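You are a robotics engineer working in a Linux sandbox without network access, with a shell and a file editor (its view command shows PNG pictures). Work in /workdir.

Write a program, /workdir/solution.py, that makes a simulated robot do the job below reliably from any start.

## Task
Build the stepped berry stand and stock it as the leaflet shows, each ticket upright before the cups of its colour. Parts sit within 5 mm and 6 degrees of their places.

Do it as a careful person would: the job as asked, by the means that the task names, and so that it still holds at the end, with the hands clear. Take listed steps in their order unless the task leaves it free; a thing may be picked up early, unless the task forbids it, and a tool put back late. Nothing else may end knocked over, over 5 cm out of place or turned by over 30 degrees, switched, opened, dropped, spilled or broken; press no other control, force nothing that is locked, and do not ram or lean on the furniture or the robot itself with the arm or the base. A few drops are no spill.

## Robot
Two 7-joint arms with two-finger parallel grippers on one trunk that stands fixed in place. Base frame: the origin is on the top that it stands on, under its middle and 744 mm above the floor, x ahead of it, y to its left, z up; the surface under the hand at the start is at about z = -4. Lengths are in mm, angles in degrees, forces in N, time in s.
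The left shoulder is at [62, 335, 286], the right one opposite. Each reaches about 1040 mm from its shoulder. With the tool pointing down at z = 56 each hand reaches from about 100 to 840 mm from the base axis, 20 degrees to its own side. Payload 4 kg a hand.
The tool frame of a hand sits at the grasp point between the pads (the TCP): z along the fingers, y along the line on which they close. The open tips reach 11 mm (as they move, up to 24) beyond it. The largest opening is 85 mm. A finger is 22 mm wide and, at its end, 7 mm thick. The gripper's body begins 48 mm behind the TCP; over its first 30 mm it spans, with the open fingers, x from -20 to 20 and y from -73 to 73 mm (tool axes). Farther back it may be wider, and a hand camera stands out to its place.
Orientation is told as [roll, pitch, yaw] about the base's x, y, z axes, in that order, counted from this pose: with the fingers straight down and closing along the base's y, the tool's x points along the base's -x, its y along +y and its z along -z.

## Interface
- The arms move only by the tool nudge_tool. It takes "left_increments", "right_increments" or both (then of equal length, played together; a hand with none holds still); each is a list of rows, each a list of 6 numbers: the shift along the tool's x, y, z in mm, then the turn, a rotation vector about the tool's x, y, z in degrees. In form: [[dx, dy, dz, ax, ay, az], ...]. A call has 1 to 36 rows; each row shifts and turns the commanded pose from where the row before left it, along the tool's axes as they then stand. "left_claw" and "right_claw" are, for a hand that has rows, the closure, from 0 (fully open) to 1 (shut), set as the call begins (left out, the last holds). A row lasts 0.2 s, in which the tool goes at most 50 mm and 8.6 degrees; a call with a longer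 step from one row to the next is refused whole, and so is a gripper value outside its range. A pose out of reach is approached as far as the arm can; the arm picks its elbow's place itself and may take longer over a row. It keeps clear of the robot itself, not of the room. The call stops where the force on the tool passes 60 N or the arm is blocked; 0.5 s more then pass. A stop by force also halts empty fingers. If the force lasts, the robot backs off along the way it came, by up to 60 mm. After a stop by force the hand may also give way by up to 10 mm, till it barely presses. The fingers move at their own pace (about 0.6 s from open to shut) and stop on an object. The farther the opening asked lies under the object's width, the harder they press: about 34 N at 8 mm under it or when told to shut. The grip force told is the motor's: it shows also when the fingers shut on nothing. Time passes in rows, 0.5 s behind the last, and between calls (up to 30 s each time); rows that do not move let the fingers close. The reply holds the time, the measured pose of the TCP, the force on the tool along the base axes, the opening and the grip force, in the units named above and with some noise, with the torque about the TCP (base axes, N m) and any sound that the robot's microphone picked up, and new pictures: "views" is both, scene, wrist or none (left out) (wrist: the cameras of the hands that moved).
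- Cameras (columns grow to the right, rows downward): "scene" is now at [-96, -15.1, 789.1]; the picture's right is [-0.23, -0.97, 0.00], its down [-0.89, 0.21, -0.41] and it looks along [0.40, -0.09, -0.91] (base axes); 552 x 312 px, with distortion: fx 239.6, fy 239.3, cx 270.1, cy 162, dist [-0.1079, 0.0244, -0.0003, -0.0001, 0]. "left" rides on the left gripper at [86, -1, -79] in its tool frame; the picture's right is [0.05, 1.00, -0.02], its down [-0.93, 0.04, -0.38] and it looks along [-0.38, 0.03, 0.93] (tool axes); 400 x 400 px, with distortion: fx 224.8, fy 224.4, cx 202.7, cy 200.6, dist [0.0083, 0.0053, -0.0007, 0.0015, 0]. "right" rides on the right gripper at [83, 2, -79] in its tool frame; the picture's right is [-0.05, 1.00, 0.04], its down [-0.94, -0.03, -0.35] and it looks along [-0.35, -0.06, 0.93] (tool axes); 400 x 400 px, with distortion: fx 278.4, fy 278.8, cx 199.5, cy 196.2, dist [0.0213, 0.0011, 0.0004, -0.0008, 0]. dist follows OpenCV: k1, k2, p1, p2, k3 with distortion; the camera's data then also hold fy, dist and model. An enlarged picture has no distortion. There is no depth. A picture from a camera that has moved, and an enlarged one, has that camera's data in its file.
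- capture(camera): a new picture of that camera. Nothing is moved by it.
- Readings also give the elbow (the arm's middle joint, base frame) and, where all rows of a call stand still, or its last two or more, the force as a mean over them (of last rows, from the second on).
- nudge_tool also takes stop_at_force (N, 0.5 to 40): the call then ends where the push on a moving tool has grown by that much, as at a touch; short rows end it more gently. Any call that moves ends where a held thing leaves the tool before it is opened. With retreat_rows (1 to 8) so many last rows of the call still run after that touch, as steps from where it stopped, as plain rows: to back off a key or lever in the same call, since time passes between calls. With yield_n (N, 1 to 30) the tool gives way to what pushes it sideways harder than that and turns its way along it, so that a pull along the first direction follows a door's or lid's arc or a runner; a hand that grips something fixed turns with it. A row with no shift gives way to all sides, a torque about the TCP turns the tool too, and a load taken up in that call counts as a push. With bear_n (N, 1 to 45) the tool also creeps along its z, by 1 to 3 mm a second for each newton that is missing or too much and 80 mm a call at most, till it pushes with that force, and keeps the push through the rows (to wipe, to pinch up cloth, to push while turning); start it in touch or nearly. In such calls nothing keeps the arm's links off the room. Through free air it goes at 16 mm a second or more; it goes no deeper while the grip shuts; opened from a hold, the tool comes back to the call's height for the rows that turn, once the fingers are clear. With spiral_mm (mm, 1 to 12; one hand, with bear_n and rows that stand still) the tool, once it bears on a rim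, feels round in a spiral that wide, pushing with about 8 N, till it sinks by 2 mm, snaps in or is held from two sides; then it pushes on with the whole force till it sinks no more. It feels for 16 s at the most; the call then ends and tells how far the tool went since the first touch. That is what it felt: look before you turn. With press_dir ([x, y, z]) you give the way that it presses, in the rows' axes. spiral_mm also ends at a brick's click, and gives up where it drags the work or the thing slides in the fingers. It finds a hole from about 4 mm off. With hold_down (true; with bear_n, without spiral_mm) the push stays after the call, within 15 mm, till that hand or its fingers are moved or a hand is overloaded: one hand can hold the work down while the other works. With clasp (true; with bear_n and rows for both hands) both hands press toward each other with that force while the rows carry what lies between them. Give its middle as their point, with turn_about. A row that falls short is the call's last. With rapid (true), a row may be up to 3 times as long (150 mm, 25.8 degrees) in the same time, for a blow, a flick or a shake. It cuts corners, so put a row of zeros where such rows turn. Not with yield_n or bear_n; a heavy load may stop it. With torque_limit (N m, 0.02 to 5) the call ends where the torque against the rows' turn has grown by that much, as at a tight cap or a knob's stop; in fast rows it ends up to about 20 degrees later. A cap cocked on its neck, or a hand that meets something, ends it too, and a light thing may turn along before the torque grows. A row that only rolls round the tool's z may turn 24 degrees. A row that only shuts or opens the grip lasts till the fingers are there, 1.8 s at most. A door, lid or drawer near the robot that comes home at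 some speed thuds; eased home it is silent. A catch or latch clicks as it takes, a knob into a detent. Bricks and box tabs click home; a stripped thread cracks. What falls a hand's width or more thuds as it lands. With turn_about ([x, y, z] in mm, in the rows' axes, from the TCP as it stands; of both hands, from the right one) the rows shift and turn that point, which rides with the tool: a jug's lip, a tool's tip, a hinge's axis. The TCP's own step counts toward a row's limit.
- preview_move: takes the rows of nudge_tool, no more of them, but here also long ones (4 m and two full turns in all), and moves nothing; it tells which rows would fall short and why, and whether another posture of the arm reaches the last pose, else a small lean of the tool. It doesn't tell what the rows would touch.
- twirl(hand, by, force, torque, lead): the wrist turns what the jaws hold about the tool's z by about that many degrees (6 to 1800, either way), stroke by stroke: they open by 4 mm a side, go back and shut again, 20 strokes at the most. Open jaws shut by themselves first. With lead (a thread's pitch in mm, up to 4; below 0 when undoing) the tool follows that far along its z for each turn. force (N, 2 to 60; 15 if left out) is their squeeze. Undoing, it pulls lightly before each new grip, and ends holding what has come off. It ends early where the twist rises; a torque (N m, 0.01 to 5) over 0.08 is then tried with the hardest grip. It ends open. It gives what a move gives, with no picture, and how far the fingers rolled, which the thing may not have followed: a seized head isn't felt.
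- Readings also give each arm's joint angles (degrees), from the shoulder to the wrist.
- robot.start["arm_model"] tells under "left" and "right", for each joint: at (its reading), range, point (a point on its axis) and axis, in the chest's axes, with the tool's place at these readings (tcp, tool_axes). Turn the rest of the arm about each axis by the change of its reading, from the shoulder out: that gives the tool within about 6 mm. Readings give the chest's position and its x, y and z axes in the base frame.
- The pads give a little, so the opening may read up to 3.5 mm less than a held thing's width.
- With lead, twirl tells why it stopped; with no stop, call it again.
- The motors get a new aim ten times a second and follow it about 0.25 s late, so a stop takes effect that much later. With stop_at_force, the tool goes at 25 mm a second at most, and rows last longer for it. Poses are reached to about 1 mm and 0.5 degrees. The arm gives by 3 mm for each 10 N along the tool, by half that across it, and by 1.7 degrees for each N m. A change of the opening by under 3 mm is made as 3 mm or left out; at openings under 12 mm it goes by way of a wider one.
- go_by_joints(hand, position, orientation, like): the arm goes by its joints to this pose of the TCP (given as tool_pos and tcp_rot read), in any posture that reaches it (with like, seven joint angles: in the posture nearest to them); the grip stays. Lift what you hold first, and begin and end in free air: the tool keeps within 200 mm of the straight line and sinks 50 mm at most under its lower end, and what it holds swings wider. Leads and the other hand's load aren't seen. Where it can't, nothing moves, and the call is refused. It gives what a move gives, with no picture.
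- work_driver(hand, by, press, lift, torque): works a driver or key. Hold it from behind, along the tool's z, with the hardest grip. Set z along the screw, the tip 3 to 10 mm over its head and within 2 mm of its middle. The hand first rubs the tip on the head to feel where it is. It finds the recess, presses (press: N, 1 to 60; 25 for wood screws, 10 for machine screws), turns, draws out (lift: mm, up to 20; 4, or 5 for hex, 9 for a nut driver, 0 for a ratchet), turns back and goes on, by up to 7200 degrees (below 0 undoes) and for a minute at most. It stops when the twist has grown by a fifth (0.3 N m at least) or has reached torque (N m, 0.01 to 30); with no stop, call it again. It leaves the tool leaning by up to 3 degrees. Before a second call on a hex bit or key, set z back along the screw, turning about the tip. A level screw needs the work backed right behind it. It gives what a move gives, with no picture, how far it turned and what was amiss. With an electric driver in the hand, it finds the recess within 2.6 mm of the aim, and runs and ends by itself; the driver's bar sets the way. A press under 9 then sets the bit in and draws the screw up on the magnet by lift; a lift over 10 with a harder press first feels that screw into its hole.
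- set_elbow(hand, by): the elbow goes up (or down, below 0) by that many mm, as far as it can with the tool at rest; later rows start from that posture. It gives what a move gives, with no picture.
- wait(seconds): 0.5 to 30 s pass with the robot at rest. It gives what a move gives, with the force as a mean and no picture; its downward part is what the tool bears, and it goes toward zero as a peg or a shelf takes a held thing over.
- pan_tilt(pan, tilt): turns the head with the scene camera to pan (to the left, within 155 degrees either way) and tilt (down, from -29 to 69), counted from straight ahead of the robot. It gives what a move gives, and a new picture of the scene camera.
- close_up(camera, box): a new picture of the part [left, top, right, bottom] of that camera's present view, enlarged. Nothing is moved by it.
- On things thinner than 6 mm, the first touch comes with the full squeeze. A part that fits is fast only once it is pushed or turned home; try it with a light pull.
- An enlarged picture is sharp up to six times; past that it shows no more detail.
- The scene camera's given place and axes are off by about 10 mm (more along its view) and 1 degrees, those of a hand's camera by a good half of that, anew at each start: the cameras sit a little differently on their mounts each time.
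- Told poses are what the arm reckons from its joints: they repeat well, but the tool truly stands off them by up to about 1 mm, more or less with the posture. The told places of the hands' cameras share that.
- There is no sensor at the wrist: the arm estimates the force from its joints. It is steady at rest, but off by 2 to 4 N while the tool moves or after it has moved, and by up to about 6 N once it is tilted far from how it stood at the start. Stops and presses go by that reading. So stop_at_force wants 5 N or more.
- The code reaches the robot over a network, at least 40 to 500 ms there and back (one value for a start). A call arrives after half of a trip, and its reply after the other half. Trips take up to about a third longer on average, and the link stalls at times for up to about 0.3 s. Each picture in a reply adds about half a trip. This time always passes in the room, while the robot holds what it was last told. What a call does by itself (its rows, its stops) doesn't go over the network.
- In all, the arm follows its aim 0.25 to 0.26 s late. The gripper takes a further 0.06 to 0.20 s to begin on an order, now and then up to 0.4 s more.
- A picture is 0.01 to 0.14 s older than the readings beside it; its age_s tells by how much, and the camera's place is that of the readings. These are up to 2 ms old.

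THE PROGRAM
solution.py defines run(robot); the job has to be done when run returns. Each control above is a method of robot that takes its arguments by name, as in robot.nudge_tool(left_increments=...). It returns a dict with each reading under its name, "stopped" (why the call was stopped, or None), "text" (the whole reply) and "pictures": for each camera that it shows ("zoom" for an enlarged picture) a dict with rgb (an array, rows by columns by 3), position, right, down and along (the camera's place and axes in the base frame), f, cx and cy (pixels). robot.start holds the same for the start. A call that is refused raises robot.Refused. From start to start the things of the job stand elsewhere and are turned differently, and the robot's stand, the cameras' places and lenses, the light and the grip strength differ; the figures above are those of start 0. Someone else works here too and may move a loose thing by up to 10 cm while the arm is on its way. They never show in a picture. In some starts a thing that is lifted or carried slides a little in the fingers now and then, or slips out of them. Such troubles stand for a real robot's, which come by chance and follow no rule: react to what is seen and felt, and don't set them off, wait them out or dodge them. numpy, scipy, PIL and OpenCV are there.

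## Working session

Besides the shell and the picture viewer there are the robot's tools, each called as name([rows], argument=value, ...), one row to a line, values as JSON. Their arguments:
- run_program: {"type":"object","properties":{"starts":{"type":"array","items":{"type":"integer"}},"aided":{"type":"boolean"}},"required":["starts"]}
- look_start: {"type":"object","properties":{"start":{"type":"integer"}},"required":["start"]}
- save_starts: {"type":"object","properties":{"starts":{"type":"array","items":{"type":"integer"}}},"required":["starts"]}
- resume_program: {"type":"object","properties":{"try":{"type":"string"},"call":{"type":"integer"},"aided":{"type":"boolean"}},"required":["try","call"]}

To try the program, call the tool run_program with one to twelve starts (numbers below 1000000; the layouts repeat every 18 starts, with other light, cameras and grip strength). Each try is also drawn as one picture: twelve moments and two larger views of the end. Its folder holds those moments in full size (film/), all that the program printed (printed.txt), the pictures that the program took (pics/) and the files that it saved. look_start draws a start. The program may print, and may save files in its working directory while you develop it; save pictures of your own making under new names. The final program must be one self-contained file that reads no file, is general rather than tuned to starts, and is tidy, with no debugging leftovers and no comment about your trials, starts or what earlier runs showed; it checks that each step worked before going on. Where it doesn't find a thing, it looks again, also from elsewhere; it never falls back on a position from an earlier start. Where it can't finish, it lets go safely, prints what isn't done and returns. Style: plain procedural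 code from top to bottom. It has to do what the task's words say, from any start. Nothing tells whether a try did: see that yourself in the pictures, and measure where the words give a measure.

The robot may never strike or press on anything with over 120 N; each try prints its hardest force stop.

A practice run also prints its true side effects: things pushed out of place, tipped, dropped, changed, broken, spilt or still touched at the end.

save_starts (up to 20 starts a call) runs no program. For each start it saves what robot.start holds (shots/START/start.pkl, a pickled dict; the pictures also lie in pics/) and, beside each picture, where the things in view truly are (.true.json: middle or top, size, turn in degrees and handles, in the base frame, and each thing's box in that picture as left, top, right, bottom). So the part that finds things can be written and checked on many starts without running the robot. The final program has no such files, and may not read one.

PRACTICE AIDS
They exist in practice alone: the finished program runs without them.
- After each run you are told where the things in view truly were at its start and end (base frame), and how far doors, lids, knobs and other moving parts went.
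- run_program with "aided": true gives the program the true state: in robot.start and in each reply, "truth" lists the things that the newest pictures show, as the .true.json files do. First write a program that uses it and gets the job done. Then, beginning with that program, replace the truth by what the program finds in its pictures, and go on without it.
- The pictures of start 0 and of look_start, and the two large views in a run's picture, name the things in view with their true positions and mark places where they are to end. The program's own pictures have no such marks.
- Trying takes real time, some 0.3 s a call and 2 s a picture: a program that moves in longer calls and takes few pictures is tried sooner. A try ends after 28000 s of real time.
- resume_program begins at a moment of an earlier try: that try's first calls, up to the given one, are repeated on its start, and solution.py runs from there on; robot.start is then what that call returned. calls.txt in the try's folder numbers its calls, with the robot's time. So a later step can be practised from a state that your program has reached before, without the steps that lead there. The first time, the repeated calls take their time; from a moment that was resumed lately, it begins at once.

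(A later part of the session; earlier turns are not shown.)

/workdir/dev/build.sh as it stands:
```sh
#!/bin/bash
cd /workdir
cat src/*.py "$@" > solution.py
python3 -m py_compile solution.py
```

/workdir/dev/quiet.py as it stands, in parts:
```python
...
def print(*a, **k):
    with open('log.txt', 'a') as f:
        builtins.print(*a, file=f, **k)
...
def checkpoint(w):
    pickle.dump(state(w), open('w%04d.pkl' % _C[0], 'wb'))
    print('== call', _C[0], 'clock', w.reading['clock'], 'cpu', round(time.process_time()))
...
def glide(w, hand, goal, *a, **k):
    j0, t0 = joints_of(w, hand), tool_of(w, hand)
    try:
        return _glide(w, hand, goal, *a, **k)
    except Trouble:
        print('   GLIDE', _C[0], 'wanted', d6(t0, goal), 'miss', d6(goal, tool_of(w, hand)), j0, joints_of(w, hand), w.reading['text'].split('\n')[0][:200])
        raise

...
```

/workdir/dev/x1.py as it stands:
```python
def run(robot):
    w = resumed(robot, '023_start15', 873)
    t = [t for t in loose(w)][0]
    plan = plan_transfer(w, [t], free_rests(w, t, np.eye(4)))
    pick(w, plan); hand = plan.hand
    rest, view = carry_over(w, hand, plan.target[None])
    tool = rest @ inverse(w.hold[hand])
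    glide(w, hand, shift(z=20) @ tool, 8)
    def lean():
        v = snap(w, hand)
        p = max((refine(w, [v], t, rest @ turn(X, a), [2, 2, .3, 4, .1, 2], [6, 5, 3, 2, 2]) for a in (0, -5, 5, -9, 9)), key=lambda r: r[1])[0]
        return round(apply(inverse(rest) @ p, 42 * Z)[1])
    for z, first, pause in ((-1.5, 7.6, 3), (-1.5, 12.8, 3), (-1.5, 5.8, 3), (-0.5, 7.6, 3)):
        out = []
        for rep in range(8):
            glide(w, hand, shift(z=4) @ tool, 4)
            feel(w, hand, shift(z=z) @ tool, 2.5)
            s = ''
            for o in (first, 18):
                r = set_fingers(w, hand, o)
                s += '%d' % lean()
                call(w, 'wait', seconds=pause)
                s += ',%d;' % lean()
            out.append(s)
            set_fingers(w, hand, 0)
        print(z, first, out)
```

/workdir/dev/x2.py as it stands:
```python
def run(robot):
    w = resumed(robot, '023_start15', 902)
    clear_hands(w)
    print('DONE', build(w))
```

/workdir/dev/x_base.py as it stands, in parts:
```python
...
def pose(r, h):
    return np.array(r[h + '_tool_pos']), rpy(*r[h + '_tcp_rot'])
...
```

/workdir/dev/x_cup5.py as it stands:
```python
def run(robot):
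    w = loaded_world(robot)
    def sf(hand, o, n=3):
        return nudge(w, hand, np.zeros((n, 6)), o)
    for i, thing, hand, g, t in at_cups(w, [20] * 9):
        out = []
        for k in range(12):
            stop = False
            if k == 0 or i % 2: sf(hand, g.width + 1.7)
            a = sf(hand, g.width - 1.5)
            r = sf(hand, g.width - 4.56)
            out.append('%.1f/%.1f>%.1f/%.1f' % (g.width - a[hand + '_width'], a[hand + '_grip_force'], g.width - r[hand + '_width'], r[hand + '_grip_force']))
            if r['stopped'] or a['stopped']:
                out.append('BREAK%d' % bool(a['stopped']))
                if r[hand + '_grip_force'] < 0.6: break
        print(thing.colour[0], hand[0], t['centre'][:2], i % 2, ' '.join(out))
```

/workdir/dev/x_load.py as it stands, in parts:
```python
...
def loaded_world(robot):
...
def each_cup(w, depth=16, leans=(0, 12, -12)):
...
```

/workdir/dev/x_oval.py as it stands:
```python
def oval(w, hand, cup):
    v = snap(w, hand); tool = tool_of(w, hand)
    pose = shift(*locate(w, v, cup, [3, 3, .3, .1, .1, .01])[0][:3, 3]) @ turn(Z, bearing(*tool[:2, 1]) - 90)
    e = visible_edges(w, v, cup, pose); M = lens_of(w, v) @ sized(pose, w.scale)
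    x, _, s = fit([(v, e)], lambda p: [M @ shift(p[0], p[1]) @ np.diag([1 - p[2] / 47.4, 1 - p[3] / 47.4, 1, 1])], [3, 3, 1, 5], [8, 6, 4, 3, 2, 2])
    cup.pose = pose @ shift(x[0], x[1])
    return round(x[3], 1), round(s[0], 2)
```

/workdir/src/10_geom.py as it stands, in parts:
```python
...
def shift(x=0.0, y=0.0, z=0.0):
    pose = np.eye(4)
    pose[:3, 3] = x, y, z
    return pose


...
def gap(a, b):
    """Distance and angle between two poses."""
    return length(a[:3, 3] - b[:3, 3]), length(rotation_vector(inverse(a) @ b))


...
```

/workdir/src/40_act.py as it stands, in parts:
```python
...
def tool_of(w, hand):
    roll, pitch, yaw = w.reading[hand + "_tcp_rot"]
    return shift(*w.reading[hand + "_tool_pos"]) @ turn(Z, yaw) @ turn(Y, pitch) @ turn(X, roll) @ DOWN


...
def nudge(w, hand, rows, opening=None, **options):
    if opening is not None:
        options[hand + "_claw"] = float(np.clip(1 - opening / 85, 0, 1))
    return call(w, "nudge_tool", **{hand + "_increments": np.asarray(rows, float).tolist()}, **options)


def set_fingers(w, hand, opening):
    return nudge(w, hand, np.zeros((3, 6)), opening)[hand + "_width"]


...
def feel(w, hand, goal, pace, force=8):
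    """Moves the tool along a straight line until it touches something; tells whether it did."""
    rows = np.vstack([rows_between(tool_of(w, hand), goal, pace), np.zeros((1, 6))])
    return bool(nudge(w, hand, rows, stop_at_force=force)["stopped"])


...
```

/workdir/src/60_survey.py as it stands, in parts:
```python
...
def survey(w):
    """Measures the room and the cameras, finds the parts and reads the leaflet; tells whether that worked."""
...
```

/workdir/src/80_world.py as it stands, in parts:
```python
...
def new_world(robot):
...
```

```bash
cd /workdir && cat src/72_check.py src/78_recover.py
```

```text
# ---------------------------------------------------------------- checking by sight

def seated(w):
    return [thing for thing in w.things if thing.seat is not None]


def loose(w):
    return [thing for thing in w.things[1:] if thing.seat is None]


def lose(w, thing):
    thing.last_seen, thing.pose, thing.seat = middle_of(w, thing, thing.pose), None, None


def whole_stand(w):
    """The plinth and all that sits on it as one thing."""
    edges, core = [w.plinth.edges], [w.plinth.core]
    for part in seated(w):
        seat = sized(np.eye(4), 1 / w.scale) @ sized(part.seat, w.scale)
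        edges.append(moved_edges(part.edges, seat))
        core.append(moved(part.blocks, seat))
    return varied(w.plinth, edges=np.vstack(edges), core=np.vstack(core))


def set_base(w, base, pose, leeway=0.0):
    """Notes a new place of the plinth, with all that sits on it, or of a slot; its anchor follows to within the leeway."""
    base.pose = shift(*pose[:2, 3], base.pose[2, 3]) @ turn(Z, yaw_of(pose))
    distance, angle = gap(base.pose, base.anchor)
    base.anchor = between(base.pose, base.anchor, leeway / max(distance, 2 * angle, leeway + 1e-6))
    for thing in seated(w):
        thing.pose = w.plinth.pose @ thing.seat


def overview(w):
    return snap_at(w, "scene", apply(w.plinth.pose, np.vstack([oblong(0, 0, z, 340, 290) for z in (0, 130)])))


def check_base(w, view, base):
    """Updates the place of the stand or of a slot from a close view; returns the share of its outline that was seen.

    The fit starts from the anchor, so that the errors of poor views do not add up.
    """
    pose, support = refine(varied(w, things=loose(w)), [view], whole_stand(w) if base is w.plinth else base, base.anchor,
                           [1.2, 1.2, 1.2, 0.15, 0.15, 0.5], [8, 5, 3, 2, 2])
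    print("  stand", d6(base.anchor, pose)[[0, 1, 2, 5]], round(support, 2))  # DEV
    if support < 0.25 or gap(pose, base.anchor)[0] > 5:
        return 0.0
    set_base(w, base, pose, 0.7)
    return support


def watch_stand(w, close):
    """Makes sure with the scene camera and a close view that the stand has not been moved."""
    view, stand, world = overview(w), whole_stand(w), varied(w, things=loose(w))
    pose, support = refine(world, [view], stand, stand.pose, [8, 8, 0.1, 0.01, 0.01, 3], [14, 12, 8, 5, 3, 2, 2])
    seen = support > 0.55 and len(visible_edges(world, view, stand, pose)) > 60
    print("  watch", d6(w.plinth.anchor, pose)[[0, 1, 5]], round(support, 2), len(visible_edges(world, view, stand, pose)))  # DEV
    if seen and sum(gap(pose, stand.anchor)) > 2:
        set_base(w, w.plinth, pose)
    if check_base(w, close, w.plinth) < 0.55 and not seen:
        w.stand_lost = True
        raise Trouble("the stand is not seen where it was")


def check_loose(w, view, thing):
    """Updates the place of a thing that is about to be taken."""
    before = thing.pose
    pose, support = locate(w, view, thing, [3, 3, 0.3, 0.1, 0.1, 0.01 if thing.kind == "cup" and tilt_of(before) < 10 else 2])
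    print("  loose", d6(before, pose)[[0, 1, 2, 5]], round(support, 2))  # DEV
    if support > TRUST[thing.kind]:
        thing.pose = pose
    elif not find_upright(w, view, thing, (before[:3, 3], 130)):
        lose(w, thing)
    if thing.pose is None or gap(before, thing.pose)[0] > 7:
        raise Trouble(f"the {thing.name} is not where it was")


def check_lean(w, thing):
    """Measures how a thing that was put into a wide groove has come to lean."""
    views = close_views(w, middle_of(w, thing, thing.pose), 250, ALL_ROUND)
    if views:
        thing.pose = best_match(w, views, thing, thing.pose @ turn(X, np.arange(-40, 41, 10)), ANYHOW)[0]
        print("  LEAN", tilt_of(thing.pose))  # DEV


def check_neighbours(w, view, thing, point):
    """Updates the places of the other loose things round the point, as far as the view shows them well."""
    for other in loose(w):
        if other is thing or other.pose is None:
            continue
        spots = apply(sized(other.pose, w.scale), other.spots)
        shown = open_to(w, view, spots) & ~hidden(spots, eye_of(w, view), part_blocks(w, [other]), 0)
        if shown.mean() < 0.8 or length(spots - point).min() > 180:
            continue
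        before = other.pose
        pose, trust = best_match(w, [view], other, [before], [4, 4, 0.1, 0.1, 0.1, 2])
        if trust > TRUST[other.kind]:
            other.pose = pose
        elif not find_upright(w, view, other, (before[:3, 3], 130)) and painted(w, view, other, before) < 0.5:
            lose(w, other)
        if other.pose is None or gap(before, other.pose)[0] > 7:
            raise Trouble(f"the {other.name} has been moved")


def check_seat(w, views, thing):
    """Tells whether a part sits where it belongs; if not, it counts as lost."""
    shown = sum(len(visible_edges(w, view, thing, thing.pose)) for view in views)
    pose, support = refine(w, views, thing, thing.pose, [2, 2, 2, 2, 2, 2], [8, 5, 3, 2, 2])
    distance, angle = misfit(thing, pose, thing.pose)
    print("  seat", thing.name, d6(thing.pose, pose), round(support, 2), shown)  # DEV
    if shown > 11 * len(views) and (support < 0.35 or distance > 4.5 or angle > 5.5):
        lose(w, thing)
    return thing.seat is not None


# ---------------------------------------------------------------- watching what the fingers hold

def texture(view):
    logs = np.log(view.image + 12)
    return np.tanh((cv2.GaussianBlur(logs, (0, 0), 1.5) - cv2.GaussianBlur(logs, (0, 0), 5)) / 0.08)


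def imprint(w, view, cup):
    """Points on the near side of a cup and the pattern that they show."""
    heights = np.r_[np.arange(4, 46, 3), np.arange(46, 62)]
    radii = np.interp(heights, [0, CUP.rim, 55, 62], [CUP.foot_radius, CUP.neck_radius, 16, 0])
    points = np.vstack([circle(0, 0, z, radius, int(2.5 * radius)) for z, radius in zip(heights, radii)]) * w.scale
    eye = apply(inverse(cup.pose), eye_of(w, view))
    points = points[(unit(points - np.minimum(points[:, 2:] + 2, 35) * Z) * unit(eye - points)).sum(1) > 0.2]
    return points, sample(texture(view), project(lens_of(w, view) @ cup.pose, points)).ravel()


def track_cup(w, view, tool, grasp, swing):
    """The slid and swung pose in which a held cup shows its imprint best, and how well it does."""
    pose, (points, pattern) = tool @ grasp.hold, grasp.imprint
    pivot = shift(*apply(pose, CUP.rim * w.scale * Z)) @ turn(Z, bearing(*tool[:2, 1]) - 90)
    image, slide = texture(view), np.zeros(3)
    for ranges in ((np.arange(-6, 7, 2), np.arange(-12, 21, 1.5), swing + np.arange(-18, 19, 3)), 3 * [np.arange(-1.5, 1.6, 0.5)]):
        slides = slide + np.stack(np.meshgrid(*ranges), -1).reshape(-1, 3)
        poses = turn(Y, slides[:, 2])
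        poses[:, 0, 3], poses[:, 2, 3] = slides[:, 0], -slides[:, 1]
        poses = pivot @ poses @ inverse(pivot) @ pose
        match = np.concatenate([unit(sample(image, project(lens_of(w, view) @ some, points)).reshape(len(some), -1)) @ unit(pattern)
                                for some in np.array_split(poses, 10)])
        best = np.argmax(match - np.abs(slides) @ [0.02, 0.005, 0.005])
        slide = slides[best]
    return poses[best], match[best]


def ends_in_place(w, view, thing, pose):
    """Tells whether the edges across a thin part are where the pose puts them; seen edge-on, they alone betray a slide."""
    edges = visible_edges(w, view, thing, pose)
    edges = edges[np.abs(edges[:, 4]) > 0.9]
    if len(edges) < 2:
        return True
    offset, strength = find_steps(view, *edge_pixels(lens_of(w, view) @ sized(pose, w.scale), edges), edges[:, 12:], 14)
    return strength @ (np.abs(offset) < 3.2) > 0.4 * (strength + 0.01).sum()


def track_board(w, view, tool, grasp, thing):
    """The pose of a held flat part; notes in the grasp when it has slid."""
    axes = shift(*-tool[:3, 3]) @ tool
    steady, support = refine(w, [view], thing, tool @ grasp.hold, [0.4, 0.8, 0.3, 0.3, 0.15, 0.3], [3, 2, 2], axes)
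    print("  board", round(support, 2), end="")  # DEV
    if grasp.edge_on:
        grasp.slid |= grasp.false_alarms < 2 and not ends_in_place(w, view, thing, steady)
        print(" SLID" * bool(grasp.slid), end="")  # DEV
        grasp.evidence += support ** 4
        grasp.hold = between(grasp.hold, inverse(tool) @ steady, support ** 4 / grasp.evidence)
        return tool @ grasp.hold
    slid, better = locate(w, view, thing, [3, 0.8, 3, 0.4, 4, 0.4], axes)
    if better < 0.4 or better < support + 0.05 or gap(slid, steady)[0] < 2.5 and support > 0.65:
        return steady
    print(" SLID", round(better, 2), end="")  # DEV
    grasp.hold = inverse(tool) @ slid
    return slid


def feels_load(w, hand):
    return w.reading[hand + "_width"] > 1.5 and grip_force(w, hand) > 0.2


def check_hold(w, hand):
    """Updates how the thing sits in the fingers; returns the view."""
    view, thing, grasp = snap(w, hand), w.held[hand], w.grasp[hand]
    tool, pose = tool_of(w, hand), thing.pose
    if thing.kind == "cup":
        found, match = track_cup(w, view, tool, grasp, 0)
        if match < 0.45:
            found, match = max((track_cup(w, view, tool, grasp, swing) for swing in (0, -33, 33)), key=lambda pair: pair[1])
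        print("  match", round(match, 2), end="")  # DEV
        pose = found if match > 0.33 else pose if feels_load(w, hand) else None
    else:
        pose = track_board(w, view, tool, grasp, thing) if feels_load(w, hand) else None
    if pose is None:
        w.held[hand] = None
        lose(w, thing)
        lost(w, hand)  # DEV
        raise Trouble(f"the {thing.name} slipped out")
    print("  held", d6(tool, pose @ inverse(w.hold[hand])), w.reading[hand + "_width"], w.reading[hand + "_grip_force"])  # DEV
    thing.pose, w.hold[hand] = pose, inverse(tool) @ pose
    return view


def measure_slide(w, hand):
    """Shows the scene camera the face of a part that the hand's camera sees edge-on, to measure how it is held."""
    thing, grasp, side = w.held[hand], w.grasp[hand], np.sign(w.arms[hand].shoulder[1])
    back_off(w, hand)
    visit(w, hand, np.array([shift(*place) @ turn(Z, bearing(*(w.head[:2, 3] - place[:2])) - 90) @ turn(X, 35) @ turn(Z, spin) @ DOWN
                             for place in grid([240, 0], [421, 241], 60, [240, 300]) * [1, side, 1] for spin in (0, 180)]))
    close, tool = check_hold(w, hand), tool_of(w, hand)
    face, axes = snap_at(w, "scene", apply(thing.pose, thing.edges[:, :3] * 1.5 - 15 * Z)), shift(*-tool[:3, 3]) @ tool
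    pose, support = locate(w, face, thing, [8, 0.5, 8, 0.3, 10, 0.3], axes)
    print("  MEASURE", d6(tool, pose @ inverse(w.hold[hand])), round(support, 2), end="")  # DEV
    if support > 0.5:
        pose = refine(w, [face, close], thing, pose, [3, 0.5, 3, 0.3, 3, 0.3], [6, 4, 3, 2, 2], axes)[0]
        pose = refine(w, [close], thing, pose, [2, 0.8, 0.2, 0.3, 0.1, 0.3], [5, 3, 2, 2], axes)[0]
        print("", d6(tool, pose @ inverse(w.hold[hand])))  # DEV
    if support > 0.5 and max(gap(pose, thing.pose)) > 1:
        thing.pose, grasp.evidence = pose, 0.2
        w.hold[hand] = grasp.hold = inverse(tool) @ pose
    else:
        grasp.false_alarms += 1
    grasp.slid = False


# ---------------------------------------------------------------- after a mishap

def clear_hand(w, hand):
    """Raises the hand and parks it, unless it still holds something."""
    try:
        back_off(w, hand)
        if w.held[hand]:
            check_hold(w, hand)
    except Trouble as trouble:
        print(f"On raising the {hand} hand: {trouble}.")
    if not w.held[hand]:
        travel(w, hand, PARKED)
        set_fingers(w, hand, 85)


def clear_hands(w):
    for hand in HANDS:
        clear_hand(w, hand)


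def find_stand(w):
    for hand in HANDS:
        travel(w, hand, ALOFT if w.held[hand] else PARKED)
    stand = whole_stand(w)
    if not find_upright(varied(w, things=loose(w)), panorama(w), stand, (stand.pose[:3, 3], 130)):
        raise Trouble("the stand was not found again")
    set_base(w, w.plinth, stand.pose)
    w.stand_lost = False


def sightings(w, near):
    """Views in which to seek a lost thing, each with the part of the table to search: near the point, then everywhere."""
    near = np.r_[near[:2], w.table]
    yield snap_at(w, "scene", near + circle(0, 0, 0, 190)), (near, 170)
    for view in close_views(w, near, 400, [(None, 10)]):
        yield view, (near, 200)
    whole = panorama(w)
    yield whole, None
    for point in patrol(w, whole, near):
        for view in close_views(w, point, 460, [(None, 0)]):
            yield view, None


def examine(w, thing, pose):
    """Looks from close by and from several sides at what seems to be the lost thing; tells whether it is."""
    thing.pose, middle = pose, middle_of(w, thing, pose)
    views = close_views(w, middle, 250 if thing.colour else 340, ALL_ROUND)
    thing.pose = None
    if not views:
        return False
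    pose, trust = match_fallen(w, views, thing, (middle, 80))
    if thing.rack is not None and length(thing.rack[:3, 3] - middle) < 100:
        racked = best_match(w, views, varied(thing, sunk=RACK.depth), [thing.rack], [5, 2, 0.5, 2, 0.1, 1])
        if racked[1] > max(trust - 0.03, FOUND[thing.kind]):
            (pose, trust), thing.sunk = racked, RACK.depth
    print("  EXAMINE", thing.name, pose is not None and (middle_of(w, thing, pose), round(tilt_of(pose))), round(trust, 2))  # DEV
    if trust > FOUND[thing.kind]:
        thing.pose = lettering_up(w, views[0], thing, pose) if thing.kind == "ticket" and tilt_of(pose) > 20 else pose
    return thing.pose is not None


def find_lost(w, thing):
    """Looks for a thing until it is found or the whole table has been seen."""
    for view, around in sightings(w, 300 * X if thing.last_seen is None else thing.last_seen):
        if thing.sunk:
            if find_upright(w, view, thing, around):
                return
        else:
            pose, trust = match_fallen(w, [view], thing, around)
            print("  SEEK", thing.name, view.camera, pose is not None and (middle_of(w, thing, pose), round(tilt_of(pose))), round(trust, 2))  # DEV
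            if trust > 0.8 * FOUND[thing.kind] and examine(w, thing, pose):
                return


def recover(w, name):
    """Finds again what has gone astray; a part that turns out to sit in an open seat stays there."""
    if w.stand_lost:
        find_stand(w)
    for thing in loose(w):
        if thing.pose is None and (thing.last_seen is not None or thing.name == name) and not any(w.held.values()):
            find_lost(w, thing)
            if thing.pose is None:
                thing.last_seen, thing.sunk = None, 0
                continue
            for wanted, seat in open_steps(w):
                if wanted == thing.name and max(misfit(thing, thing.pose, w.plinth.pose @ seat)) < 4:
                    thing.seat = seat


def inspect_stand(w):
    """Looks from several sides whether the parts that bear nothing still sit where they belong."""
    views = close_views(w, apply(w.plinth.pose, 60 * Z), 360, [(-70, -10), (0, 20), (70, -10)])
    for view in views:
        check_base(w, view, w.plinth)
    parts = seated(w)
    for thing in parts:
        if thing.colour or not any(other.kind == {"side": "tread", "tread": "cup"}[thing.kind] for other in parts):
            if not check_seat(w, views, thing):
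                print(f"The {thing.name} has left its seat.")
    clear_hands(w)
```

```bash
cd /workdir && for f in dev/x_cup5.py dev/x_cup6.py dev/x_cup7.py dev/x1.py dev/x2.py; do echo "## $f"; grep -nE "set_fingers|nudge|for " $f | head -14 | cut -c1-170; done; cat dev/wl.sh; ls runs | tail -32 | tr '\n' ' '
```

```text
## dev/x_cup5.py
4:        return nudge(w, hand, np.zeros((n, 6)), o)
5:    for i, thing, hand, g, t in at_cups(w, [20] * 9):
7:        for k in range(12):
## dev/x_cup6.py
5:        return nudge(w, hand, np.zeros((n, 6)), o)
6:    for i, thing, hand, g, t in at_cups(w, [-14] * len(PLAN)):
10:        for k in range(2):
22:                for d in (-3, 3, 8, 13, down):
24:                    r = nudge(w, hand, np.vstack([rows, np.zeros((1, 6))]), stop_at_force=18)
29:                r = nudge(w, hand, np.vstack([rows_between(p, shift(z=15) @ p, 4), np.zeros((8, 6))]))
32:                nudge(w, hand, rows_between(tool_of(w, hand), shift(z=1) @ p, 4))
## dev/x_cup7.py
4:    cups = [t for t in w.things if t.kind == 'cup']
6:    for lean, depth in PLAN:
9:        for thing in cups[:4]:
10:            for l in {lean, -lean}:
12:                opts += [(best_approach(w, h, thing, thing.pose @ likenesses(thing) @ g.pose, g.width + 12, True), h, g, thing) for h in HANDS]
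15:        cups = [x for x in cups if x is not thing]; last = hand
19:            for squeeze in (4.5, 5.5):
25:                r = nudge(w, hand, np.vstack([rows_between(tool_of(w, hand), at, 1.5), np.zeros((1, 6))]), stop_at_force=20)
27:                snap(w, hand); t1 = min((x for x in TRUTH['last'] if x['name'].endswith('cup')), key=lambda x: length(np.array(x['centre']) - t['centre']))
29:                r = nudge(w, hand, np.vstack([rows_between(p, shift(z=12) @ p, 4), np.zeros((4, 6))]))
33:                nudge(w, hand, rows_between(tool_of(w, hand), shift(z=1) @ p, 4))
34:                set_fingers(w, hand, g.width + 10)
37:            out.append(str(e)[:50]); set_fingers(w, hand, g.width + 10); back_off(w, hand)
## dev/x1.py
3:    t = [t for t in loose(w)][0]
11:        p = max((refine(w, [v], t, rest @ turn(X, a), [2, 2, .3, 4, .1, 2], [6, 5, 3, 2, 2]) for a in (0, -5, 5, -9, 9)), key=lambda r: r[1])[0]
13:    for z, first, pause in ((-1.5, 7.6, 3), (-1.5, 12.8, 3), (-1.5, 5.8, 3), (-0.5, 7.6, 3)):
15:        for rep in range(8):
19:            for o in (first, 18):
20:                r = set_fingers(w, hand, o)
25:            set_fingers(w, hand, 0)
## dev/x2.py
#!/bin/bash
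for f in /workdir/runs/$1*/log.txt; do echo; echo "## $f"; grep -E "^cup|cup (left|right)|wedge|match|oval|^T|stopped" $f | sed 's/[][]/ /g' | awk '/^cup/{if($2!=c){printf("\n%s%s ",$2,$3)};c=$2;n=0;next} /cup (left|right)/{printf("| %s ",substr($3,1,1));n=0;next} /stopped/{printf("!");next} /wedge/{printf("%s/%s%s ",$2,$4,$5=="True"?"STUCK":"");n=0;next} /match/{if(!n++)printf("%s>%s ",($6>2||$6<-2)?"SLID":"",$11);next} /oval/{printf("<%s> ",$2);next} {printf("%s ",$0)}'; done
040_start79 041_start1 041_start79 042_start1 042_start3 042_start73 042_start79 043_start73 043_start75 043_start78 043_start79 043_start81 043_start82 045_start78 046_start78 047_start78 048_start75 048_start79 049_start1 049_start73 049_start78 049_start79 049_start81 049_start82 050_start100 050_start101 050_start102 050_start103 050_start104 050_start78 050_start81 050_start82 
```

```bash
cd /workdir && cat > dev/x3.py <<'E'
def any_world(robot):
    w = loaded_world(robot)
    if w is None:
        w = new_world(robot); survey(w); checkpoint(w)
    return w
def run(robot):
    w = any_world(robot); W = 47.4 * w.scale; P = builtins.print
    n = 0
    for i, hand, cup, rel in each_cup(w):
        try:
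            o0 = oval(w, hand, cup)[0]; F = []; F0 = []; stops = 0; first = (1.6, 2.2)[n % 2]; st = 0
            while len(F) < 18:
                set_fingers(w, hand, W - first)
                goal = shift(*cup.pose[:3, 3]) @ rel
                if feel(w, hand, goal, 1.5, 8) and gap(tool_of(w, hand), goal)[0] > 3: st += 1; o = o0; break
                for k in range(9):
                    F0.append(w.reading[hand + '_grip_force'])
                    r = nudge(w, hand, np.zeros((3, 6)), W - first - 3.02)
                    F.append(r[hand + '_grip_force'])
                    if r['stopped']: stops += 1; break
                    set_fingers(w, hand, W - first)
                set_fingers(w, hand, W + 12); glide(w, hand, shift(z=30) @ tool_of(w, hand), 8)
                o = oval(w, hand, cup)[0]
                if o - o0 > 2.5: break
            print(first, np.array(F0), np.array(F))
            P('%s %.1f n%d F%.1f>%.1f st%d/%d oval %.1f' % (hand[0], first, len(F), np.mean(F0[:5] or [0]), np.mean(F[:5] or [0]), st, stops, o - o0), end=' | ')
        except Trouble as e:
            print('T', e)
        n += 1
        if n == 6: break
E
dev/build.sh dev/quiet.py dev/x_load.py dev/x_oval.py dev/x3.py
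```

```text
(no output)
```

run_program(starts=[79,82,104,1], aided=true)

```text
start 79: the program ran to its end; ended at 382 s after 193 calls; force stops 0; side effects: bs cranberry1 broken; bs cranberry2 broken; bs blueberry0 broken; bs blueberry1 broken; bs gooseberry0 broken; the hand isn't clear of bs blueberry1; picture: runs/051_start79/film.png
truly, at the start (base frame, mm): grooved plinth middle [368.0, -36.0, 8.0], turned -97.0 degrees; stepped side middle [561.0, 278.0, 58.0], turned 63.0 degrees; stepped side middle [608.0, 254.0, 58.0], turned 63.0 degrees; cup tread middle [201.0, 293.0, -3.0], turned 81.0 degrees; cup tread middle [319.0, 358.0, -3.0], turned -102.0 degrees; cup tread middle [445.0, 294.0, -3.0], turned -105.0 degrees; cranberry cup middle [177.0, -87.0, 26.0], turned 75.0 degrees; cranberry cup middle [353.0, -294.0, 26.0], turned -91.0 degrees; cranberry cup middle [265.0, -329.0, 26.0], turned 169.0 degrees; cranberry ticket middle [439.0, -354.0, 16.0], turned -99.0 degrees; blueberry cup middle [531.0, -307.0, 26.0], turned 112.0 degrees; blueberry cup middle [609.0, -430.0, 26.0], turned 5.0 degrees; blueberry cup middle [174.0, -217.0, 26.0], turned 99.0 degrees; blueberry ticket middle [427.0, -433.0, 16.0], turned 81.0 degrees; gooseberry cup middle [147.0, 110.0, 26.0], turned -50.0 degrees; gooseberry cup middle [154.0, -368.0, 26.0], turned 163.0 degrees
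truly, at the end (base frame, mm): grooved plinth middle [368.0, -36.0, 8.0], turned -97.0 degrees; stepped side middle [561.0, 278.0, 58.0], turned 63.0 degrees; stepped side middle [608.0, 254.0, 58.0], turned 63.0 degrees; cup tread middle [201.0, 293.0, -3.0], turned 81.0 degrees; cup tread middle [319.0, 358.0, -3.0], turned -102.0 degrees; cup tread middle [445.0, 294.0, -3.0], turned -105.0 degrees; cranberry cup middle [177.0, -87.0, 26.0], turned 75.0 degrees; cranberry cup middle [353.0, -293.0, 26.0], turned -92.0 degrees; cranberry cup middle [264.0, -329.0, 26.0], turned 165.0 degrees; cranberry ticket middle [439.0, -354.0, 16.0], turned -99.0 degrees; blueberry cup middle [533.0, -306.0, 26.0], turned 108.0 degrees; blueberry cup middle [611.0, -430.0, 26.0], turned 6.0 degrees; blueberry cup middle [174.0, -217.0, 26.0], turned 99.0 degrees; blueberry ticket middle [427.0, -433.0, 16.0], turned 81.0 degrees; gooseberry cup middle [146.0, 111.0, 26.0], turned -49.0 degrees; gooseberry cup middle [154.0, -368.0, 26.0], turned 163.0 degrees
r 1.6 n2 F0.2>2.5 st0/1 oval 6.6 | r 2.2 n18 F0.2>0.1 st0/0 oval -0.7 | r 1.6 n11 F0.4>4.4 st0/1 oval 7.6 | l 2.2 n1 F0.4>0.0 st0/1 oval 5.1 | r 1.6 n16 F0.7>3.8 st0/1 oval 4.5 | r 2.2 n3 F0.5>2.5 st0/1 oval 3.2 |

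start 82: the program ran to its end; ended at 472 s after 285 calls; force stops 0; side effects: bs blueberry1 broken; bs gooseberry0 broken; the hand isn't clear of bs blueberry0; picture: runs/051_start82/film.png
truly, at the start (base frame, mm): grooved plinth middle [374.0, -105.0, 16.0], turned -78.0 degrees; stepped side middle [456.0, 248.0, 64.0], turned 101.0 degrees; stepped side middle [507.0, 258.0, 64.0], turned 101.0 degrees; cup tread middle [115.0, 92.0, 5.0], turned 121.0 degrees; cup tread middle [234.0, 224.0, 5.0], turned -82.0 degrees; cup tread middle [367.0, 239.0, 5.0], turned -68.0 degrees; cranberry cup middle [451.0, -568.0, 33.0], turned -15.0 degrees; cranberry cup middle [518.0, -462.0, 33.0], turned 169.0 degrees; cranberry cup middle [606.0, -226.0, 33.0], turned 162.0 degrees; cranberry ticket middle [589.0, -383.0, 23.0], turned -79.0 degrees; blueberry cup middle [195.0, -328.0, 33.0], turned 38.0 degrees; blueberry cup middle [171.0, -253.0, 33.0], turned 73.0 degrees; blueberry cup middle [350.0, -455.0, 33.0], turned -50.0 degrees; blueberry ticket middle [574.0, -308.0, 23.0], turned 101.0 degrees; gooseberry cup middle [370.0, -334.0, 33.0], turned 168.0 degrees; gooseberry cup middle [481.0, -286.0, 33.0], turned 135.0 degrees
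truly, at the end (base frame, mm): grooved plinth middle [374.0, -105.0, 16.0], turned -78.0 degrees; stepped side middle [456.0, 248.0, 64.0], turned 101.0 degrees; stepped side middle [507.0, 258.0, 64.0], turned 101.0 degrees; cup tread middle [115.0, 92.0, 5.0], turned 121.0 degrees; cup tread middle [234.0, 224.0, 5.0], turned -82.0 degrees; cup tread middle [367.0, 239.0, 5.0], turned -68.0 degrees; cranberry cup middle [456.0, -571.0, 33.0], turned -11.0 degrees; cranberry cup middle [519.0, -463.0, 33.0], turned 163.0 degrees; cranberry cup middle [606.0, -226.0, 33.0], turned 162.0 degrees; cranberry ticket middle [589.0, -383.0, 23.0], turned -79.0 degrees; blueberry cup middle [192.0, -331.0, 33.0], turned 41.0 degrees; blueberry cup middle [172.0, -256.0, 33.0], turned 77.0 degrees; blueberry cup middle [350.0, -455.0, 33.0], turned -50.0 degrees; blueberry ticket middle [574.0, -308.0, 23.0], turned 101.0 degrees; gooseberry cup middle [373.0, -336.0, 33.0], turned 175.0 degrees; gooseberry cup middle [481.0, -286.0, 33.0], turned 135.0 degrees
r 1.6 n18 F0.5>3.3 st0/0 oval 0.0 | r 2.2 n20 F0.6>4.1 st0/1 oval 3.9 | l 1.6 n23 F0.1>3.2 st0/1 oval 2.3 | r 2.2 n9 F0.4>4.1 st1/0 oval 0.0 | r 1.6 n0 F0.0>0.0 st1/0 oval 0.0 | l 2.2 n18 F0.4>4.2 st0/0 oval 1.0 |

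start 104: the program ran to its end; ended at 328 s after 219 calls; force stops 0; side effects: bs cranberry0 broken; bs cranberry1 broken; bs blueberry0 broken; bs gooseberry0 broken; bs gooseberry1 broken; the hand isn't clear of bs blueberry0; picture: runs/051_start104/film.png
truly, at the start (base frame, mm): grooved plinth middle [227.0, 125.0, 17.0], turned -5.0 degrees; stepped side middle [559.0, 425.0, 62.0], turned 76.0 degrees; stepped side middle [607.0, 413.0, 62.0], turned 76.0 degrees; cup tread middle [141.0, 432.0, 6.0], turned 2.0 degrees; cup tread middle [340.0, 444.0, 6.0], turned -98.0 degrees; cup tread middle [435.0, 375.0, 6.0], turned -105.0 degrees; cranberry cup middle [506.0, -23.0, 32.0], turned -2.0 degrees; cranberry cup middle [319.0, -313.0, 32.0], turned 157.0 degrees; cranberry cup middle [175.0, -92.0, 32.0], turned 164.0 degrees; cranberry ticket middle [427.0, -235.0, 23.0], turned -96.0 degrees; blueberry cup middle [410.0, 116.0, 32.0], turned 100.0 degrees; blueberry cup middle [184.0, -386.0, 32.0], turned -71.0 degrees; blueberry cup middle [416.0, -51.0, 32.0], turned 146.0 degrees; blueberry ticket middle [435.0, -163.0, 23.0], turned 84.0 degrees; gooseberry cup middle [261.0, -132.0, 32.0], turned 6.0 degrees; gooseberry cup middle [399.0, -423.0, 32.0], turned -131.0 degrees
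truly, at the end (base frame, mm): grooved plinth middle [227.0, 125.0, 17.0], turned -5.0 degrees; stepped side middle [559.0, 425.0, 62.0], turned 76.0 degrees; stepped side middle [607.0, 413.0, 62.0], turned 76.0 degrees; cup tread middle [141.0, 432.0, 6.0], turned 2.0 degrees; cup tread middle [340.0, 444.0, 6.0], turned -98.0 degrees; cup tread middle [435.0, 375.0, 6.0], turned -105.0 degrees; cranberry cup middle [507.0, -24.0, 32.0], turned 2.0 degrees; cranberry cup middle [319.0, -313.0, 32.0], turned 161.0 degrees; cranberry cup middle [175.0, -92.0, 32.0], turned 164.0 degrees; cranberry ticket middle [427.0, -235.0, 23.0], turned -96.0 degrees; blueberry cup middle [410.0, 117.0, 32.0], turned 103.0 degrees; blueberry cup middle [184.0, -386.0, 32.0], turned -71.0 degrees; blueberry cup middle [416.0, -51.0, 32.0], turned 144.0 degrees; blueberry ticket middle [435.0, -163.0, 23.0], turned 84.0 degrees; gooseberry cup middle [261.0, -133.0, 32.0], turned 1.0 degrees; gooseberry cup middle [186.0, -278.0, 32.0], turned -134.0 degrees
r 1.6 n10 F0.3>3.6 st0/2 oval 2.8 | r 2.2 n18 F0.4>5.6 st0/1 oval 7.9 | r 1.6 n0 F0.0>0.0 st1/0 oval 0.0 | r 2.2 n5 F0.3>4.1 st0/1 oval 3.2 | r 1.6 n20 F0.2>5.3 st0/2 oval 1.9 | r 2.2 n11 F0.3>5.0 st0/1 oval 7.4 |

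start 1: the program ran to its end; ended at 247 s after 157 calls; force stops 0; side effects: bs cranberry1 broken; bs gooseberry1 broken; bs blueberry1 is still touched; picture: runs/051_start1/film.png
truly, at the start (base frame, mm): grooved plinth middle [323.0, -140.0, 7.0], turned 13.0 degrees; stepped side middle [459.0, 112.0, 51.0], turned 94.0 degrees; stepped side middle [506.0, 116.0, 51.0], turned 94.0 degrees; cup tread middle [131.0, 145.0, -3.0], turned -84.0 degrees; cup tread middle [270.0, 125.0, -3.0], turned -66.0 degrees; cup tread middle [366.0, 202.0, -3.0], turned -78.0 degrees; cranberry cup middle [541.0, -188.0, 22.0], turned 81.0 degrees; cranberry cup middle [433.0, -444.0, 22.0], turned 171.0 degrees; cranberry cup middle [228.0, -596.0, 22.0], turned -173.0 degrees; cranberry ticket middle [536.0, -380.0, 14.0], turned -85.0 degrees; blueberry cup middle [272.0, -333.0, 22.0], turned 169.0 degrees; blueberry cup middle [320.0, -533.0, 22.0], turned -99.0 degrees; blueberry cup middle [625.0, -427.0, 22.0], turned 10.0 degrees; blueberry ticket middle [530.0, -310.0, 14.0], turned 95.0 degrees; gooseberry cup middle [442.0, -379.0, 22.0], turned -29.0 degrees; gooseberry cup middle [282.0, -401.0, 22.0], turned 88.0 degrees
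truly, at the end (base frame, mm): grooved plinth middle [323.0, -140.0, 7.0], turned 13.0 degrees; stepped side middle [459.0, 112.0, 51.0], turned 94.0 degrees; stepped side middle [506.0, 116.0, 51.0], turned 94.0 degrees; cup tread middle [131.0, 145.0, -3.0], turned -84.0 degrees; cup tread middle [270.0, 125.0, -3.0], turned -66.0 degrees; cup tread middle [366.0, 202.0, -3.0], turned -78.0 degrees; cranberry cup middle [541.0, -189.0, 22.0], turned 81.0 degrees; cranberry cup middle [432.0, -444.0, 22.0], turned 173.0 degrees; cranberry cup middle [228.0, -596.0, 22.0], turned -173.0 degrees; cranberry ticket middle [536.0, -380.0, 14.0], turned -85.0 degrees; blueberry cup middle [272.0, -333.0, 22.0], turned 169.0 degrees; blueberry cup middle [319.0, -534.0, 23.0], turned -98.0 degrees; blueberry cup middle [624.0, -427.0, 22.0], turned 12.0 degrees; blueberry ticket middle [530.0, -310.0, 14.0], turned 95.0 degrees; gooseberry cup middle [442.0, -379.0, 22.0], turned -32.0 degrees; gooseberry cup middle [276.0, -404.0, 22.0], turned 89.0 degrees
r 1.6 n12 F0.1>3.0 st0/1 oval 2.7 | r 2.2 n0 F0.0>0.0 st1/0 oval 0.0 | r 1.6 n0 F0.0>0.0 st1/0 oval 0.0 | r 2.2 n0 F0.0>0.0 st1/0 oval 0.0 | l 1.6 n24 F0.2>2.5 st0/2 oval 2.3 | r 2.2 n0 F0.0>0.0 st1/0 oval 0.0 |
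```

```bash
cd /workdir && cat runs/039_start79/printed.txt | cut -c1-600 | head -20; grep twirl runs/039_start79/calls.txt | head -5 | cut -c1-250; cat runs/039_start1/printed.txt | cut -c1-600 | head; dev/wl.sh 049 | grep -A12 -E "start(1|79|82)/" | cut -c1-260
```

```text
77 165.5 s twirl
80 183.7 s twirl
## /workdir/runs/049_start1/log.txt
!!3.5/4.2 >1.9 <0.2> 3.5/2.4 >1.2 <0.3> !4.0/4.5 >2.9 <0.4> !3.8/4.4 >3.2 <0.4> 
1r !3.7/3.0 >1.8 <0.4> 3.8/3.3 >1.9 <0.2> !!!3.8/3.7STUCK !!!3.2/1.4STUCK !!!2.6/2.9STUCK !2.0/0.8 >0.7 <0.4> 2.0/1.0 >0.3 <0.5> 
2r 2.0/1.2 >0.6 <0.3> 2.0/1.0 >0.8 <0.1> 2.0/2.1 >0.8 <0.2> 2.0/1.2 >0.0 <0.4> 
3r 2.0/1.2 >0.1 <0.2> 2.0/0.4 >0.2 <0.2> 2.0/1.6 >1.1 <0.1> 2.0/0.7 >0.4 <0.3> 
4l 3.5/2.7 >2.0 <0.0> 4.0/3.3 >1.9 <0.1> !!4.4/4.7 >4.0 <0.7> 4.2/3.6 >1.4 <0.5> 
5r 2.0/0.4 SLID>0.6 2.4/1.1 >0.6 <0.3> 2.4/1.7 >0.8 <-0.1> 2.4/2.3 >0.6 <0.3> 2.4/0.8 SLID>0.2 2.8/2.2 >1.2 <0.0> 
6r 2.8/1.8 >1.7 <0.1> 2.8/1.8 >1.1 <0.0> 2.8/2.2 >1.7 <0.0> 2.8/2.0 >0.7 <0.1> 
8l !4.4/3.6 >3.9 <0.2> !!4.2/5.1 >3.6 <0.4> 4.1/5.4 >3.3 <0.6> 3.9/2.9 >1.9 <0.7> 
## /workdir/runs/049_start73/log.txt
3.5/4.0 >4.3 <0.2> 3.0/2.6 >2.2 <0.2> 3.0/3.0 >3.3 <0.3> 2.7/3.2 >2.9 <0.4> 
1r 2.6/2.9 >2.2 <0.0> 2.7/3.6 >2.8 <0.2> !!!2.6/2.8STUCK 2.0/1.3 SLID>1.1 !!!2.4/2.0STUCK !!1.8/1.0 SLID>0.3 <0.6> 2.2/2.0 >2.0 <0.6> 
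2r 2.2/5.5 >5.2 <0.1> 1.7/0.5 SLID>0.7 !!!2.2/1.7STUCK 1.8/0.8 SLID>0.1 !!!2.2/2.2STUCK <0.5> 1.8/0.7 SLID>0.7 !!!2.2/2.0STUCK !1.8/0.4 SLID>0.5 !!!2.2/3.2STUCK <0.7> 1.8/0.8 SLID>0.0 !!!2.2/2.5STUCK 1.8/0.6 SLID>0.6 !!!2.2/2.3STUCK <0.8> 
--
## /workdir/runs/049_start79/log.txt
3.5/1.1 >1.0 4.3/2.3 >2.0 <0.2> 4.7/2.1 >1.4 <0.0> !4.7/2.3 >2.1 <0.1> 4.7/2.4 >1.9 <0.3> 
1r 4.7/2.4 >1.8 <1.2> 4.7/1.0 SLID>0.8 5.1/1.6 >1.3 <1.4> 5.1/2.5 >1.4 <0.7> 5.1/1.3 >1.5 <1.7> 
2r !!5.1/0.0 SLID>0.3 5.5/0.7 SLID>0.7 5.5/1.6 SLID>0.4 5.5/1.0 SLID>0.8 <2.1> 5.5/1.0 SLID>0.5 5.5/1.6 SLID>1.1 5.5/1.5 SLID>0.8 5.5/1.2 SLID>0.7 <2.1> 5.5/1.6 >1.4 <1.9> 5.5/1.7 >2.1 <2.1> 
3l 3.5/1.7 >0.8 4.3/2.3 >1.6 <0.1> 4.6/2.6 >1.2 <0.1> 4.7/3.1 >2.2 <0.4> 4.7/5.9 >3.6 <0.7> 
4r 5.5/3.2 >2.2 <0.3> !5.4/3.3 >2.4 <0.7> 5.1/4.2 >3.5 <0.7> 4.8/2.7 >3.1 <0.5> 
5r !!!4.6/3.3STUCK !!!4.0/1.8STUCK !!!3.4/2.5STUCK !!!2.8/2.6STUCK <0.4> 2.2/0.0 SLID>0.4 !!!2.6/1.0STUCK 2.0/0.2 SLID>0.2 !!!2.4/1.4STUCK <0.3> 1.8/0.8 SLID>1.2 !!!2.2/2.5STUCK !1.8/0.6 SLID>0.4 !2.2/0.7 SLID>0.6 <0.2> 2.6/0.4 SLID>1.0 !!!3.0/2.0STUCK !!!2.4/
6r 2.2/1.1 SLID>0.4 2.6/0.1 SLID>0.3 3.0/1.0 SLID>0.6 3.4/1.0 SLID>1.0 <-0.2> 3.8/2.3 >1.7 <0.1> 3.8/2.5 >1.5 <0.3> 3.8/1.2 >1.4 <0.7> 
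8l !4.2/1.6 SLID>1.5 !4.7/3.2 >1.9 <0.0> 4.7/3.2 >2.5 <0.1> 4.6/3.6 >2.5 <0.0> 4.6/1.6 SLID>0.9 5.0/3.2 >1.7 <0.1> 
## /workdir/runs/049_start81/log.txt
!!!3.5/5.0STUCK !!2.9/4.1 >2.9 <-0.1> !!!2.9/4.7STUCK 2.3/1.9 >1.8 <0.3> 2.3/3.6 >2.0 <0.3> !!!2.3/4.3STUCK 1.8/2.3 >1.6 <0.5> 
1r 1.8/0.6 >0.1 <0.2> !!!1.8/10.2STUCK 1.8/0.0 !!!2.2/2.6STUCK 
2r 1.8/0.6 >0.6 <0.0> 1.8/1.7 >1.3 <0.3> 1.8/2.1 >1.3 <0.2> 1.8/0.1 !!2.2/1.5 >1.9 <0.2> 
--
## /workdir/runs/049_start82/log.txt
!!!3.5/2.8STUCK !!!2.9/2.3STUCK !!!2.3/2.1STUCK !1.8/0.8 SLID>0.8 <0.1> 2.2/0.5 SLID>0.4 !!!2.6/2.5STUCK !2.0/0.4 SLID>0.7 !!!2.4/2.1STUCK <0.5> 1.8/0.5 SLID>0.3 !!2.2/1.2 SLID>0.6 !2.6/1.1 SLID>0.1 !!!3.0/2.3STUCK <1.0> 2.4/0.9 SLID>0.1 !!!2.8/1.6STUCK 2.2/0.
1r 2.0/0.6 SLID>0.5 2.4/0.6 SLID>0.5 2.8/0.6 SLID>0.8 3.2/1.5 >0.6 <0.3> 3.2/0.6 >0.5 <0.3> 3.2/1.8 >0.9 <0.5> 3.2/1.5 >0.8 <0.0> 
2l 3.5/2.6 >2.2 <0.2> 4.0/1.6 >0.7 4.7/2.2 >1.7 <0.2> !4.7/0.1 5.1/0.1 5.5/0.1 5.5/0.1 <6.7> 
3r !!!3.2/2.4STUCK !!!2.6/2.0STUCK !!!2.0/1.5STUCK !!1.8/0.7 SLID>1.1 <0.3> 2.2/1.0 SLID>0.7 !!!2.6/3.0STUCK 2.0/0.1 SLID>0.2 !!2.4/0.7 SLID>0.5 <0.2> 2.8/0.9 SLID>0.6 !!!3.2/2.2STUCK !!!2.6/1.2STUCK 2.0/0.3 SLID>0.5 <0.4> 2.4/1.0 >1.2 !!!2.8/1.5STUCK !2.2/0.4
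4r 3.0/0.4 >0.2 <0.0> 3.0/1.6 >1.0 <0.1> 3.0/1.7 >0.9 <-0.4> 3.0/0.9 >0.4 <0.2> 
5l 5.5/4.2 >2.9 <0.2> 5.3/4.3 >2.9 <0.7> 5.2/1.8 >1.1 5.5/1.3 >0.5 <2.0> 5.5/0.9 >1.2 <2.1> 
6r 3.0/0.9 >0.5 <0.3> !!!3.0/2.1STUCK !!2.4/0.4 SLID>0.3 !!!2.8/1.8STUCK !!2.2/0.4 >0.4 <1.1> 2.2/0.8 >0.3 <1.0> 2.2/0.8 >0.3 <1.0> 
7r 2.2/0.6 SLID>0.8 2.6/1.3 SLID>0.7 3.0/1.2 >0.7 <-0.3> 3.0/1.5 >0.0 <0.1> 3.0/1.4 >0.7 <-0.2> 3.0/0.5 SLID>0.6 3.4/1.3 >1.0 <0.4> 
8r 3.4/1.8 >1.0 <0.3> 3.4/2.1 >0.9 <0.2> 3.4/1.6 >0.8 <0.1> 3.4/1.5 >0.6 <0.0> 
```

```bash
cd /workdir && ls runs/039_start79 | grep -v pkl; tail -n 12 runs/039_start79/log.txt | cut -c1-500; tail -n 8 runs/039_start1/log.txt | cut -c1-500; sed -n 70,90p runs/039_start79/calls.txt; grep -n twirl dev/x_cup3.py dev/x_cup4.py; tail -n 12 runs/018_start3/printed.txt | cut -c1-400
```

```text
calls.txt
film
film.png
log.txt
pics
printed.txt
solution.py
   [67] nudge_tool stopped: stopped in row 3 (right hand): the held thing left the tool; the commanded pose is now the
b r [609.0, -430.0] (33, (1, -4.2)) 3.7/2.4 3.7/1.7 5.6/5.0 3.7/1.3 3.7/1.1 4.0/0.1 BREAK
r r [353.0, -294.0] (20, 'twirl') clock: 165.5 W -18.5 F 0.1 W -18.5 F 0.0
 clock: 183.7 W -18.5 F 0.0 W -18.5 F 0.3

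   [93] nudge_tool stopped: stopped in row 3 (right hand): the held thing left the tool; the commanded pose is now the
g r [147.0, 110.0] (4, (1, -4.2)) 3.7/3.4 4.0/2.0 BREAK
   [114] nudge_tool stopped: stopped in row 3 (right hand): the held thing left the tool; the commanded pose is now the
b r [531.0, -307.0] (33, (1, -7)) 6.1/5.7 8.0/6.7 7.7/4.6 6.9/2.7 6.4/1.5 6.1/0.3 BREAK
   [134] nudge_tool stopped: stopped in row 3 (left hand): the held thing left the tool; the commanded pose is now the 
r l [177.0, -87.0] (20, (3.5, -0.3, -3.4)) 2.9/1.7 2.9/1.3 2.9/0.0 BREAK
b l [174.0, -217.0] (28, (1, -4.2)) 3.7/2.4 4.8/5.4 4.0/2.7 3.7/1.6 3.7/1.9 5.3/5.6 5.3/4.5 4.0/1.7 4.0/2.1 3.7/1.8

r r [541.0, -188.0] (4, (1, -4.2)) 3.3/3.9 3.3/3.1 3.7/4.6 3.7/2.9 3.3/2.6 4.9/4.6 4.9/3.9 4.1/1.6 3.7/1.7 3.7/0.6
T the left arm fell short
   [115] nudge_tool stopped: stopped in row 3 (right hand): the held thing left the tool; the commanded pose is now the
b r [320.0, -533.0] (33, (1, -7)) 6.1/5.0 7.7/5.0 6.5/2.0 6.5/1.7 7.3/0.0 BREAK
r r [228.0, -596.0] (20, (3.5, -0.3, -3.4)) 2.9/1.6 2.9/1.3 4.1/4.6 3.3/1.9 2.9/1.3 2.9/1.5 2.9/1.1 4.1/3.3 2.9/1.6 2.9/0.8
   [170] nudge_tool stopped: stopped in row 3 (left hand): the held thing left the tool; the commanded pose is now the 
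b l [272.0, -333.0] (28, (1, -4.2)) 3.7/3.9 3.3/2.8 3.3/0.2 BREAK
70 145.5 s nudge_tool
71 149.3 s go_by_joints
72 150.9 s wait
73 153.1 s nudge_tool
74 153.6 s capture
75 157.5 s nudge_tool
76 159.3 s nudge_tool
77 165.5 s twirl
78 167.5 s wait
79 170.0 s nudge_tool
80 183.7 s twirl
81 185.7 s wait
82 187.7 s nudge_tool
83 189.8 s nudge_tool
84 199.8 s go_by_joints
85 201.3 s wait
86 203.2 s nudge_tool
87 203.8 s capture
88 207.8 s nudge_tool
89 209.5 s nudge_tool
90 211.3 s nudge_tool
dev/x_cup3.py:1:PLAN = [(1, 4.2), (15, 4.2), (1, 6.0), (1, 3.0), (1.6, 2.0), 'twirl', (15, 6.0), (1, 5.0), (1, 3.6)]
dev/x_cup3.py:27:                if p == 'twirl':
dev/x_cup3.py:30:                        r = call(w, 'twirl', hand=hand, by=-6, force=3, lead=-0.1)
dev/x_cup4.py:1:PLAN = [(20, (1.4, -1.8, -4.9)), (33, (1, -4.2)), (20, 'twirl'), (4, (1, -4.2)), (33, (1, -7)), (20, (3.5, -0.3, -3.4)), (28, (1, -4.2)), (20, (1, -8)), (20, (1.4, -2.3))]
dev/x_cup4.py:8:        if p == 'twirl':
dev/x_cup4.py:12:                    r = call(w, 'twirl', hand=hand, by=-6 if lead > -1 else -200, force=3, lead=lead)
```

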